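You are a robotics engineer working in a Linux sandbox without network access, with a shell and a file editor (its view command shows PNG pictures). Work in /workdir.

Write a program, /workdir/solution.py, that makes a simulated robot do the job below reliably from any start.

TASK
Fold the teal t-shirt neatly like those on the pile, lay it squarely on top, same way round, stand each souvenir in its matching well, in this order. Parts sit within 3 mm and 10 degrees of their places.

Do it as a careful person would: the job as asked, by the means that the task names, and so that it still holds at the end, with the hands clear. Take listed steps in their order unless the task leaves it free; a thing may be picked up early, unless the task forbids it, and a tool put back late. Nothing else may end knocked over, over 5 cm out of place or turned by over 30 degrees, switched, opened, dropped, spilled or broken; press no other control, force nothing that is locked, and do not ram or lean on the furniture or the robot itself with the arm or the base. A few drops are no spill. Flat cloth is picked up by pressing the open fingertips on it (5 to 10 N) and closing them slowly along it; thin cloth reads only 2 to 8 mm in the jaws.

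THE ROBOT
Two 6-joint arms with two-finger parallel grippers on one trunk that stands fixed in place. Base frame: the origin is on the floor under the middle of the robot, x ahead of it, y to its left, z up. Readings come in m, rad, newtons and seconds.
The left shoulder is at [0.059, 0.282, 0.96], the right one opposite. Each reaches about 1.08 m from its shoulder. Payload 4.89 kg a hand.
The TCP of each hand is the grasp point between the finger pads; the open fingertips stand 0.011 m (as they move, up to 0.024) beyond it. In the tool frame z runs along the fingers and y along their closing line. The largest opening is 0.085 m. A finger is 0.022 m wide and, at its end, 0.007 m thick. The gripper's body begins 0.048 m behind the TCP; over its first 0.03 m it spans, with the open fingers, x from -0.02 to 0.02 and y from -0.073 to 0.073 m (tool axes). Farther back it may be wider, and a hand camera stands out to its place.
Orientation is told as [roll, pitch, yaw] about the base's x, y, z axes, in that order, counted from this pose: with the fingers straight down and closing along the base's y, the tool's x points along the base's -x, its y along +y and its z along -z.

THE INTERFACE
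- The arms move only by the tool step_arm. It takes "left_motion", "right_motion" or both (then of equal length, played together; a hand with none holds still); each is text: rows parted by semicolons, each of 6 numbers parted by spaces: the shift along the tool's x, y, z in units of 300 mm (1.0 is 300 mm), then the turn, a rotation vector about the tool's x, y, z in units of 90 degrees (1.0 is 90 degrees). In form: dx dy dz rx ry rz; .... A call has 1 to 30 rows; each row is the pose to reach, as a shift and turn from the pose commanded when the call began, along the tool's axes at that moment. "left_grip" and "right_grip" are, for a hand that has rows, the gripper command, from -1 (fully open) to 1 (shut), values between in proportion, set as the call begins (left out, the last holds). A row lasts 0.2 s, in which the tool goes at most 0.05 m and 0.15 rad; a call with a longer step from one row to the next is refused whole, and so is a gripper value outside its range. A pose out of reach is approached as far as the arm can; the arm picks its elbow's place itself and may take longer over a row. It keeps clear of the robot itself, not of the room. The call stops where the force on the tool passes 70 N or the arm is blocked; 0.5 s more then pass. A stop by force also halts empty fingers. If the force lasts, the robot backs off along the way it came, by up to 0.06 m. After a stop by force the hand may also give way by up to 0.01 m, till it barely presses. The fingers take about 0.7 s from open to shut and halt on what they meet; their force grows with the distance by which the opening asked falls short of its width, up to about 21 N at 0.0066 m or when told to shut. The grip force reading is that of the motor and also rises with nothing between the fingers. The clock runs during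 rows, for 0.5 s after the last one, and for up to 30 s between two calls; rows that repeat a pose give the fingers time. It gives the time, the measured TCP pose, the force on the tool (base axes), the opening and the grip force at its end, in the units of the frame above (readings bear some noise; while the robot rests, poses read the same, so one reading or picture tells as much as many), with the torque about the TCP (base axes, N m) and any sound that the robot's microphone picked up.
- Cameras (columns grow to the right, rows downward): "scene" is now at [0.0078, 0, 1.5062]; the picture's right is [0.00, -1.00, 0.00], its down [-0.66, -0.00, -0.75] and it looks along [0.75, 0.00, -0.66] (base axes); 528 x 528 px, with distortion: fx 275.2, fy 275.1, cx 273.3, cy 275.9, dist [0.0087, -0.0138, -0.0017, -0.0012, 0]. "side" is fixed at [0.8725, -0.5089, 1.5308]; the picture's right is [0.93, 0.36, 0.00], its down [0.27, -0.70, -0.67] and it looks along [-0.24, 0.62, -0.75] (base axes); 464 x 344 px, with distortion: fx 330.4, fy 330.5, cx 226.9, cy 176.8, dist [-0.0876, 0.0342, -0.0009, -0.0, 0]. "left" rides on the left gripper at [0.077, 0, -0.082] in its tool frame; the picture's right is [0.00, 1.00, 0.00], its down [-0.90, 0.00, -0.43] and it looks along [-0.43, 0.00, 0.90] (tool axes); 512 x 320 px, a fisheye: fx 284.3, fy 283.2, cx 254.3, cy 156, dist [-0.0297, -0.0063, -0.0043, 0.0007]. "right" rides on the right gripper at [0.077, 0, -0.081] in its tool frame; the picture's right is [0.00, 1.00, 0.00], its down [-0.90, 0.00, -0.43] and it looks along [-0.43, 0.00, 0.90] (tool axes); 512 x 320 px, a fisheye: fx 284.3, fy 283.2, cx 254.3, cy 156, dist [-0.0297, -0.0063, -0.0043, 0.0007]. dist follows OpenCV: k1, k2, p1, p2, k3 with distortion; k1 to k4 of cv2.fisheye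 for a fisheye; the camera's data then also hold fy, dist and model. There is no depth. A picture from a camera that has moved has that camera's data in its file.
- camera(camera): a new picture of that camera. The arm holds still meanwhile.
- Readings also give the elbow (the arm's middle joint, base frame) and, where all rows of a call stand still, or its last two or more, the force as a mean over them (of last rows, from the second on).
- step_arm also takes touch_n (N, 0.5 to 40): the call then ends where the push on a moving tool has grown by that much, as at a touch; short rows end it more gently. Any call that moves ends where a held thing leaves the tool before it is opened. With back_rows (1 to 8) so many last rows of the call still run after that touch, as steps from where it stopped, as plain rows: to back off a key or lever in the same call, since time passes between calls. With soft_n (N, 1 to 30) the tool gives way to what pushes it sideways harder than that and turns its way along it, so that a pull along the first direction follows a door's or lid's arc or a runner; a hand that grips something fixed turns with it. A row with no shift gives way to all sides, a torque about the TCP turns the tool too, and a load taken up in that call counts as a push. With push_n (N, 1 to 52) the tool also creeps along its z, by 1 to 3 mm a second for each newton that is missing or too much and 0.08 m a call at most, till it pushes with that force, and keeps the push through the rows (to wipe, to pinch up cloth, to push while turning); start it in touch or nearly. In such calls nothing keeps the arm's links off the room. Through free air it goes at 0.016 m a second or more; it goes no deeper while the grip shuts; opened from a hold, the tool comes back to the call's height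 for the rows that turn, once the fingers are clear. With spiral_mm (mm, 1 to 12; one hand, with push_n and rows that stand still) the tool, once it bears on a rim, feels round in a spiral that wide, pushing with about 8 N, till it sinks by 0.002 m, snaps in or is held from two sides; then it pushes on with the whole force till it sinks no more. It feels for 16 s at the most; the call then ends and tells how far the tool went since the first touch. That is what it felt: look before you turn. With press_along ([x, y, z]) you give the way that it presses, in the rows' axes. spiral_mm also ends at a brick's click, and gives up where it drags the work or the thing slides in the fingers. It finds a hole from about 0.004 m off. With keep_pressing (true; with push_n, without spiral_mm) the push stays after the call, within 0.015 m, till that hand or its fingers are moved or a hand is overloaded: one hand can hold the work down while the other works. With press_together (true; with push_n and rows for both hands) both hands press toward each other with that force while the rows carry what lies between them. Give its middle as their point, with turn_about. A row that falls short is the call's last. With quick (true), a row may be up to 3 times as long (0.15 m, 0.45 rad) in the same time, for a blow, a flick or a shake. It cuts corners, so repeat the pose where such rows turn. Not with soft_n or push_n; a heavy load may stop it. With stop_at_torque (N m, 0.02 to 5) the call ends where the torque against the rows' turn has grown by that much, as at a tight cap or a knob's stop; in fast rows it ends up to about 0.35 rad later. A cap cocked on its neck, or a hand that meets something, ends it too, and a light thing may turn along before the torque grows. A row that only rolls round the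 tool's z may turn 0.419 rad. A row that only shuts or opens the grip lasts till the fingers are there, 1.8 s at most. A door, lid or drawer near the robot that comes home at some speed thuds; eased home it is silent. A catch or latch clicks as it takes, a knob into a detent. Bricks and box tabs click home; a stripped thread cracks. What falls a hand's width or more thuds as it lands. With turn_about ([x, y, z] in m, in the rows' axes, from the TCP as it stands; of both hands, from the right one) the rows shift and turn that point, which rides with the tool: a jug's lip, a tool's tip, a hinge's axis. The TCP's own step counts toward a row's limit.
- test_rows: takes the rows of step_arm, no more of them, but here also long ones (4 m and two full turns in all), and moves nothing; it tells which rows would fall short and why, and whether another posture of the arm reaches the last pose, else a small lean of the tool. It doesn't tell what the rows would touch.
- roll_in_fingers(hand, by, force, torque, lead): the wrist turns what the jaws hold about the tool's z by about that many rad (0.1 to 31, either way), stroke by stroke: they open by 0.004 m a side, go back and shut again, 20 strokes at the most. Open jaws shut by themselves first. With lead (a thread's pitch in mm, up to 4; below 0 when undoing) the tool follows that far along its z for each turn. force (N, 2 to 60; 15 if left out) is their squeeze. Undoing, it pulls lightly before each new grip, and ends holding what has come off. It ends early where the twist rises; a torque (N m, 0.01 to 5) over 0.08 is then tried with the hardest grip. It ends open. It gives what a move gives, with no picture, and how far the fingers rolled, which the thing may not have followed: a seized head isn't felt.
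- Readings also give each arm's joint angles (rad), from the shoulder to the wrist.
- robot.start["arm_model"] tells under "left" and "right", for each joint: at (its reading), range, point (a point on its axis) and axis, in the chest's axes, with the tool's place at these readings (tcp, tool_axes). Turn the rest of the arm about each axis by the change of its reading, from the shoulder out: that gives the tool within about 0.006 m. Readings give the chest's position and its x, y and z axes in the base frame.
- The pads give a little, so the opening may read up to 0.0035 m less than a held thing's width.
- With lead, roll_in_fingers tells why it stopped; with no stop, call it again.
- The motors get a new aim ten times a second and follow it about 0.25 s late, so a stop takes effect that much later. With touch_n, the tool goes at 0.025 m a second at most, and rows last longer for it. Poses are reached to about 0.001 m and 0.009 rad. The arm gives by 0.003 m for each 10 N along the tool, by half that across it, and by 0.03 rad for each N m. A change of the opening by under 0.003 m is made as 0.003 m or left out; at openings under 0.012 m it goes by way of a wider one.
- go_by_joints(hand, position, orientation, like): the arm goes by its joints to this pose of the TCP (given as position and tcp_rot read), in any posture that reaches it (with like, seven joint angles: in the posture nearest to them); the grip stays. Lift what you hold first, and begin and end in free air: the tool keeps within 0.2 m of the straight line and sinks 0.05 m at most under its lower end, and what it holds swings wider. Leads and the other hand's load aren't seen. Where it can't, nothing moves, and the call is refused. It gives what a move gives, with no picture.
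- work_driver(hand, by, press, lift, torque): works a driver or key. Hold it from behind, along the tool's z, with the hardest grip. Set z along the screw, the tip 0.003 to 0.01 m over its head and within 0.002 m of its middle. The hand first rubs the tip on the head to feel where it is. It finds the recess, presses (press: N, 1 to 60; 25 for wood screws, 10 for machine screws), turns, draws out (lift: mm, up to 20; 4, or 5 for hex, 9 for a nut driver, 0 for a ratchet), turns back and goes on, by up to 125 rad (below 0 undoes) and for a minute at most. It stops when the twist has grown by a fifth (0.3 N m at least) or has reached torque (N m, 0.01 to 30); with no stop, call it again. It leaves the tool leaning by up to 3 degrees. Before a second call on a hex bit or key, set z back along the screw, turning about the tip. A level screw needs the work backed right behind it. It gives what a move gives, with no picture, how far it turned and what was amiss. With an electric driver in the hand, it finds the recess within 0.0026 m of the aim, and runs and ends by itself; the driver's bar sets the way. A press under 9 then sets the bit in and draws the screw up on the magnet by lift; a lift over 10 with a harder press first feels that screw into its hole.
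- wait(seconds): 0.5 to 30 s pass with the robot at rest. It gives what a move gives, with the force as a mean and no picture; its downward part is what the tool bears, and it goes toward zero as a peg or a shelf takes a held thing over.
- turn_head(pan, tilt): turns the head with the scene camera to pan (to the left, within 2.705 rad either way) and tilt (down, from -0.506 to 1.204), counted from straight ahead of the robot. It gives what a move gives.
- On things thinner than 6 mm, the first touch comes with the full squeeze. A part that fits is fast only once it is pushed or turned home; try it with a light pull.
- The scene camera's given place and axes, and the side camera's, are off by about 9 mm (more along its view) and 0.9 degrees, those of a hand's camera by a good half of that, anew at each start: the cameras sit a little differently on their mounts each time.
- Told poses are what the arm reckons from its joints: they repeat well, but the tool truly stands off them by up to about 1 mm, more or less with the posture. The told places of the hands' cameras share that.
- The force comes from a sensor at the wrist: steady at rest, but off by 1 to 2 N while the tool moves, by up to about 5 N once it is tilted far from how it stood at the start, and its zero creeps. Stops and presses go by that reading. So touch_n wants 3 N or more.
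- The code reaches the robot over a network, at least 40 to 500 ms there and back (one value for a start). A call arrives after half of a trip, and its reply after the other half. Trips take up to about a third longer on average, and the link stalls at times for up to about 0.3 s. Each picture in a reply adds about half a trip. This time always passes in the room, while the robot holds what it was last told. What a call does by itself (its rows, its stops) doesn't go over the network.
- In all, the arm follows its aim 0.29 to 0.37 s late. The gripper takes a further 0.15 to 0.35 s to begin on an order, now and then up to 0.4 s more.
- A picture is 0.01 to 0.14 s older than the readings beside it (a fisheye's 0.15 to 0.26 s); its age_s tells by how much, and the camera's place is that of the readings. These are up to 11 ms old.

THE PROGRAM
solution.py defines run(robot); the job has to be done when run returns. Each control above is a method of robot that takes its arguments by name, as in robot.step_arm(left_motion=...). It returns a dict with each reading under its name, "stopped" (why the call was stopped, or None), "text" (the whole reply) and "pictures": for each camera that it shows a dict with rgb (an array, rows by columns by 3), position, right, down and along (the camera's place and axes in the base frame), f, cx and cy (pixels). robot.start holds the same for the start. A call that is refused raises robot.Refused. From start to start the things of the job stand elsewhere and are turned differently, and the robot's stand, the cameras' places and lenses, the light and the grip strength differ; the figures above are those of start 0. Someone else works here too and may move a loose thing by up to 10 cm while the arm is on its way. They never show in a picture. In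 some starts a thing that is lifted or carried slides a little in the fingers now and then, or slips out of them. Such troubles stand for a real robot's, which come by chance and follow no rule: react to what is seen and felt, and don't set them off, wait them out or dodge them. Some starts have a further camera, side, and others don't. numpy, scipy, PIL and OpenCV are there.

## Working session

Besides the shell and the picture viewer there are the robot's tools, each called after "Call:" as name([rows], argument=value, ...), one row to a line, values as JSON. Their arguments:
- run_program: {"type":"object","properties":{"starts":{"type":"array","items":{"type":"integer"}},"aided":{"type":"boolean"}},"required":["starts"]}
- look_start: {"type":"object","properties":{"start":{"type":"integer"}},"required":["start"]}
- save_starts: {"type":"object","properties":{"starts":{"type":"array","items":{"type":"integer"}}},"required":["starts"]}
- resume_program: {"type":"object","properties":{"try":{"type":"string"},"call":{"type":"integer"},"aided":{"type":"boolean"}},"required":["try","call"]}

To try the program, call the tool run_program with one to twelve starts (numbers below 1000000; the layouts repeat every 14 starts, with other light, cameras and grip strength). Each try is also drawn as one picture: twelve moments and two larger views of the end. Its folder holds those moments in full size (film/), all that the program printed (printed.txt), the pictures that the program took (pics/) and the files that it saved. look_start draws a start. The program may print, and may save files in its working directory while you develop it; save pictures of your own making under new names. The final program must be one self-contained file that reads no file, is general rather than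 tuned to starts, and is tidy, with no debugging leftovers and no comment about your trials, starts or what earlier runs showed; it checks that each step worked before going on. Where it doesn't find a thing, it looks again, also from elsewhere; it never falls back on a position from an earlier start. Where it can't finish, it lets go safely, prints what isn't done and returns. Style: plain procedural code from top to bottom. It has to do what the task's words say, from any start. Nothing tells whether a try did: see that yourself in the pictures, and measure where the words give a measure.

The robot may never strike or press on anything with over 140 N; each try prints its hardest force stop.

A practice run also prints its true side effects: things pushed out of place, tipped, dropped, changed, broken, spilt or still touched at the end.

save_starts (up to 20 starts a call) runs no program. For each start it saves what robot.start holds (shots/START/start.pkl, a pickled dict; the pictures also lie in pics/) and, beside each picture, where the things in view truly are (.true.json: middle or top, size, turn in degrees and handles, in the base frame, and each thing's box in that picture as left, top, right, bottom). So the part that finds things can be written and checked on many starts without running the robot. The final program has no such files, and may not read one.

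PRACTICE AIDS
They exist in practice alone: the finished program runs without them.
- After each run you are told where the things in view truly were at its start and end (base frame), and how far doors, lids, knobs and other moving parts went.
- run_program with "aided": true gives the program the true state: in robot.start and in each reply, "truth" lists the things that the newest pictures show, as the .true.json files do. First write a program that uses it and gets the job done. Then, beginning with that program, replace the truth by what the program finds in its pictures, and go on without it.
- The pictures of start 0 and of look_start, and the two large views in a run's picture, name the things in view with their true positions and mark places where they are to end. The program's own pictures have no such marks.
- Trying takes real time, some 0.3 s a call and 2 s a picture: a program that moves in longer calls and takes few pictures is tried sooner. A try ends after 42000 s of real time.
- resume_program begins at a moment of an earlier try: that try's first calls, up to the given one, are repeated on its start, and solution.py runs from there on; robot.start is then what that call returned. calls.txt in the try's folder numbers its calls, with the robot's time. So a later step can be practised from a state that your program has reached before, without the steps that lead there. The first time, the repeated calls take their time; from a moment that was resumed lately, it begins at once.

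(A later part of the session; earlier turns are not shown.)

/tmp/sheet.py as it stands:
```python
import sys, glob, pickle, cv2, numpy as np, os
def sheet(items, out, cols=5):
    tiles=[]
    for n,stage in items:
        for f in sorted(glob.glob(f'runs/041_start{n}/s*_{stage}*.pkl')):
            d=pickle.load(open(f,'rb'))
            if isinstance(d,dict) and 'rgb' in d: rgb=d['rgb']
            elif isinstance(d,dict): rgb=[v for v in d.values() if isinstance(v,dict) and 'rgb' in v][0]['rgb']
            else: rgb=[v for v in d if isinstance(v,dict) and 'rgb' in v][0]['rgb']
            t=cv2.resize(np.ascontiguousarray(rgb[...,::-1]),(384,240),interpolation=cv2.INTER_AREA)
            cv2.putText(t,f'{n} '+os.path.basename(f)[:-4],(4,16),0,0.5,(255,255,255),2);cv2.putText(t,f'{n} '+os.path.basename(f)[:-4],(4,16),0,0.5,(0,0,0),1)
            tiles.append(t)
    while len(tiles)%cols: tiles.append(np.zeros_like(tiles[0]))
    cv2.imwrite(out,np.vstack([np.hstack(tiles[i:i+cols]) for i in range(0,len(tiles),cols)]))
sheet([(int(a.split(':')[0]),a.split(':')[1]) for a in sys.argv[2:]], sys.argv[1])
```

View /workdir/v/laid043.png

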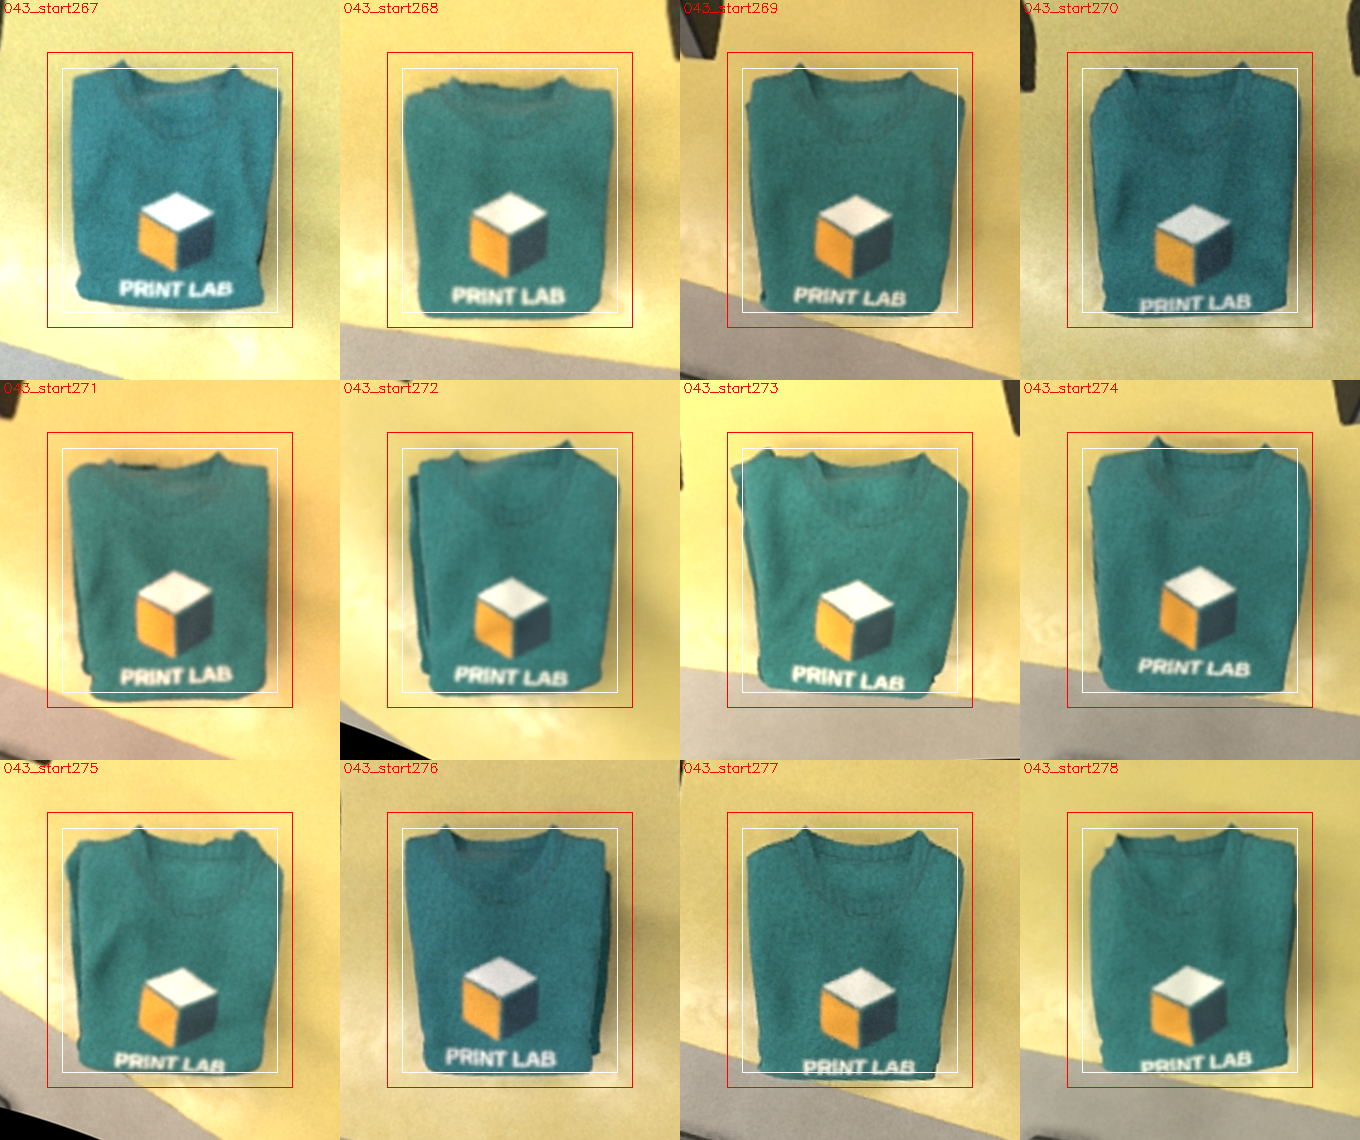

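View /workdir/v/end043.png

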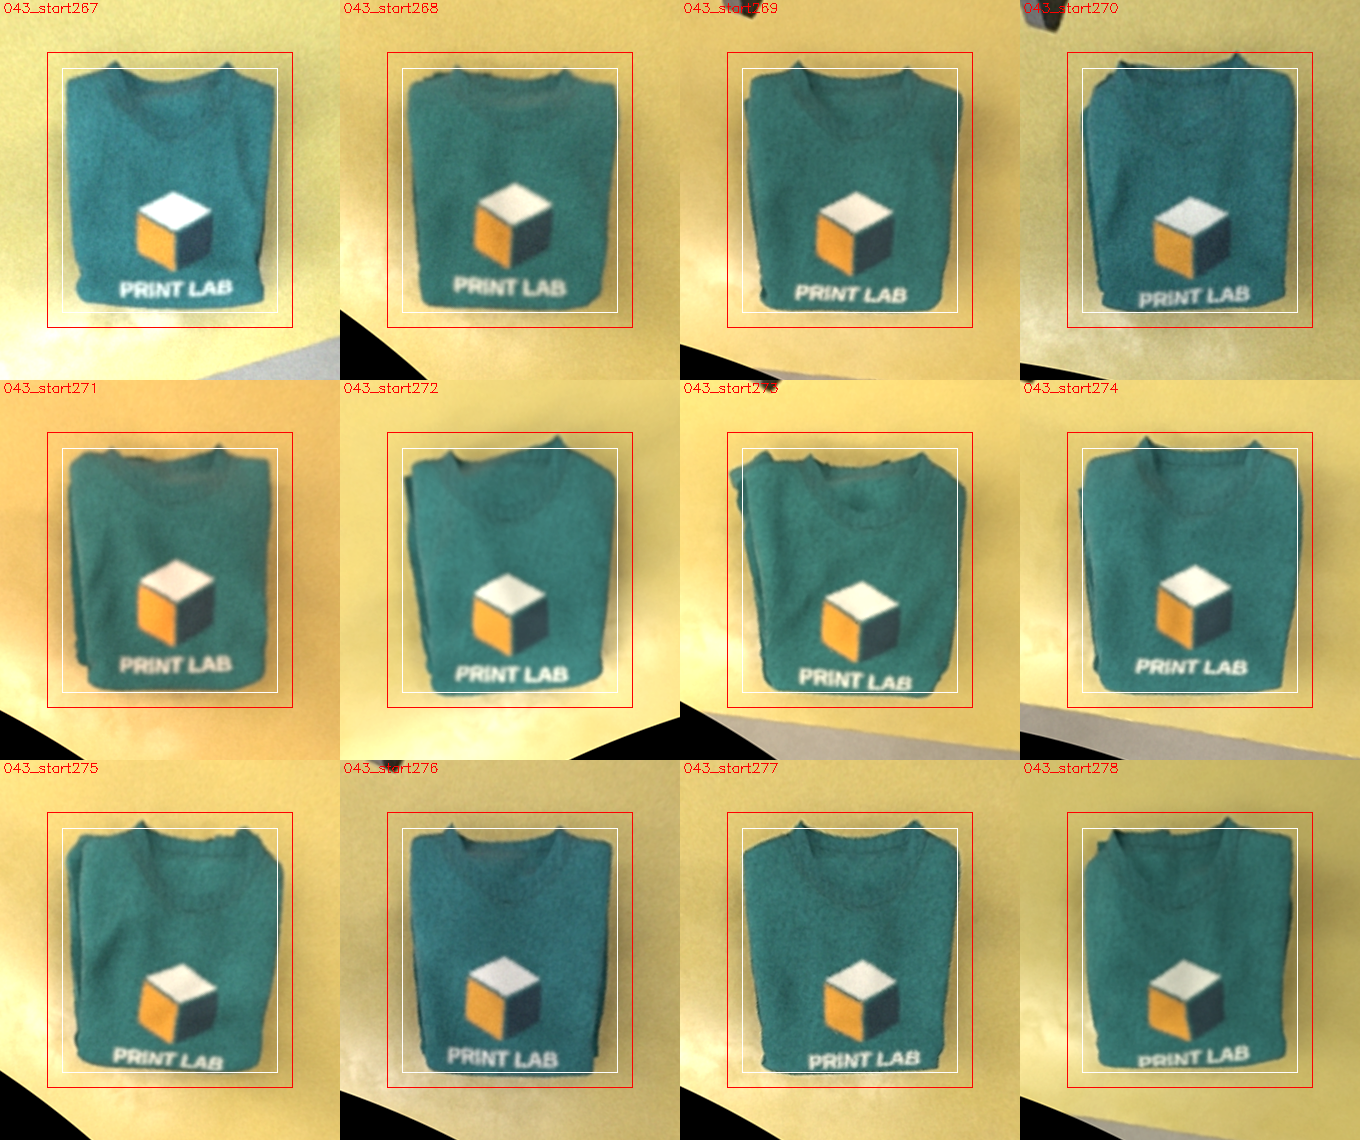

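```bash
cd /workdir; sed -i "s/runs\/041_start/runs\/043_start/; s/(384,240)/(320,200)/; s/cols=5/cols=6/" /tmp/sheet.py; python3 /tmp/sheet.py /tmp/a1.png 267:clear 277:clear; python3 /tmp/sheet.py /tmp/a2.png 268:clear 268:seat; python3 /tmp/sheet.py /tmp/a3.png 274:clear 274:seat;  python3 /tmp/sheet.py /tmp/a4.png 273:seat 275:seat 277:seat
python3 - <<'E'
import numpy as np
# stand (x, y, deg), then pawn, cube, house, tower, vase (x, y), then cube, house, tower turns
T={267:[(.881,.234,-54),(.905,.278),(.932,.241),(.881,.234),(.831,.225),(.859,.188),(36,126,-143)],
268:[(.932,.161,-141),(.976,.14),(.94,.111),(.932,.16),(.922,.21),(.884,.181),(129,-142,38)],
269:[(.929,.162,-129),(.977,.151),(.949,.116),(.929,.162),(.907,.208),(.879,.172),(143,52,51)],
270:[(.77,.061,9),(.74,.103),(.787,.109),(.77,.061),(.755,.014),(.801,.021),(-81,11,-170)],
271:[(.92,.183,-145),(.963,.159),(.926,.133),(.92,.183),(.912,.234),(.873,.206),(125,-145,35)],
272:[(.894,.115,66),(.844,.113),(.863,.155),(.894,.115),(.926,.076),(.945,.119),(65,-114,-114)],
273:[(.89,.065,98),(.85,.036),(.843,.082),(.891,.064),(.938,.049),(.931,.095),(98,-82,99)],
274:[(.819,.084,-4),(.8,.131),(.847,.127),(.82,.084),(.794,.041),(.839,.038),(86,-4,-5)],
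275:[(.841,.181,-108),(.89,.188),(.876,.145),(.841,.181),(.805,.216),(.79,.173),(-18,-108,72)],
276:[(.872,.127,100),(.831,.098),(.823,.142),(.872,.127),(.92,.113),(.912,.157),(100,100,101)],
277:[(.85,-.075,115),(.818,-.114),(.799,-.072),(.85,-.074),(.9,-.076),(.88,-.034),(-155,115,-65)],
278:[(.917,.196,-39),(.927,.244),(.963,.216),(.917,.196),(.871,.174),(.907,.145),(-39,141,-39)]}
W=[(-.0217,.0446),(.0237,.0446),(0,0),(-.0217,-.0446),(.0237,-.0446)]
for n,(s,*p,t) in T.items():
    e=[abs(complex(*q)-complex(*s[:2])-complex(*w)*np.exp(1j*np.radians(s[2])))*1000 for q,w in zip(p,W)]
    print(n,'worst mm %.1f'%max(e),'worst deg',max(abs((a-s[2]+45)%90-45) for a in t))
E
```

```text
267 worst mm 1.2 worst deg 1
268 worst mm 1.7 worst deg 1
269 worst mm 1.5 worst deg 2
270 worst mm 2.1 worst deg 2
271 worst mm 2.0 worst deg 0
272 worst mm 1.0 worst deg 1
273 worst mm 1.7 worst deg 1
274 worst mm 1.3 worst deg 1
275 worst mm 1.5 worst deg 0
276 worst mm 1.1 worst deg 1
277 worst mm 1.0 worst deg 0
278 worst mm 1.5 worst deg 0
```

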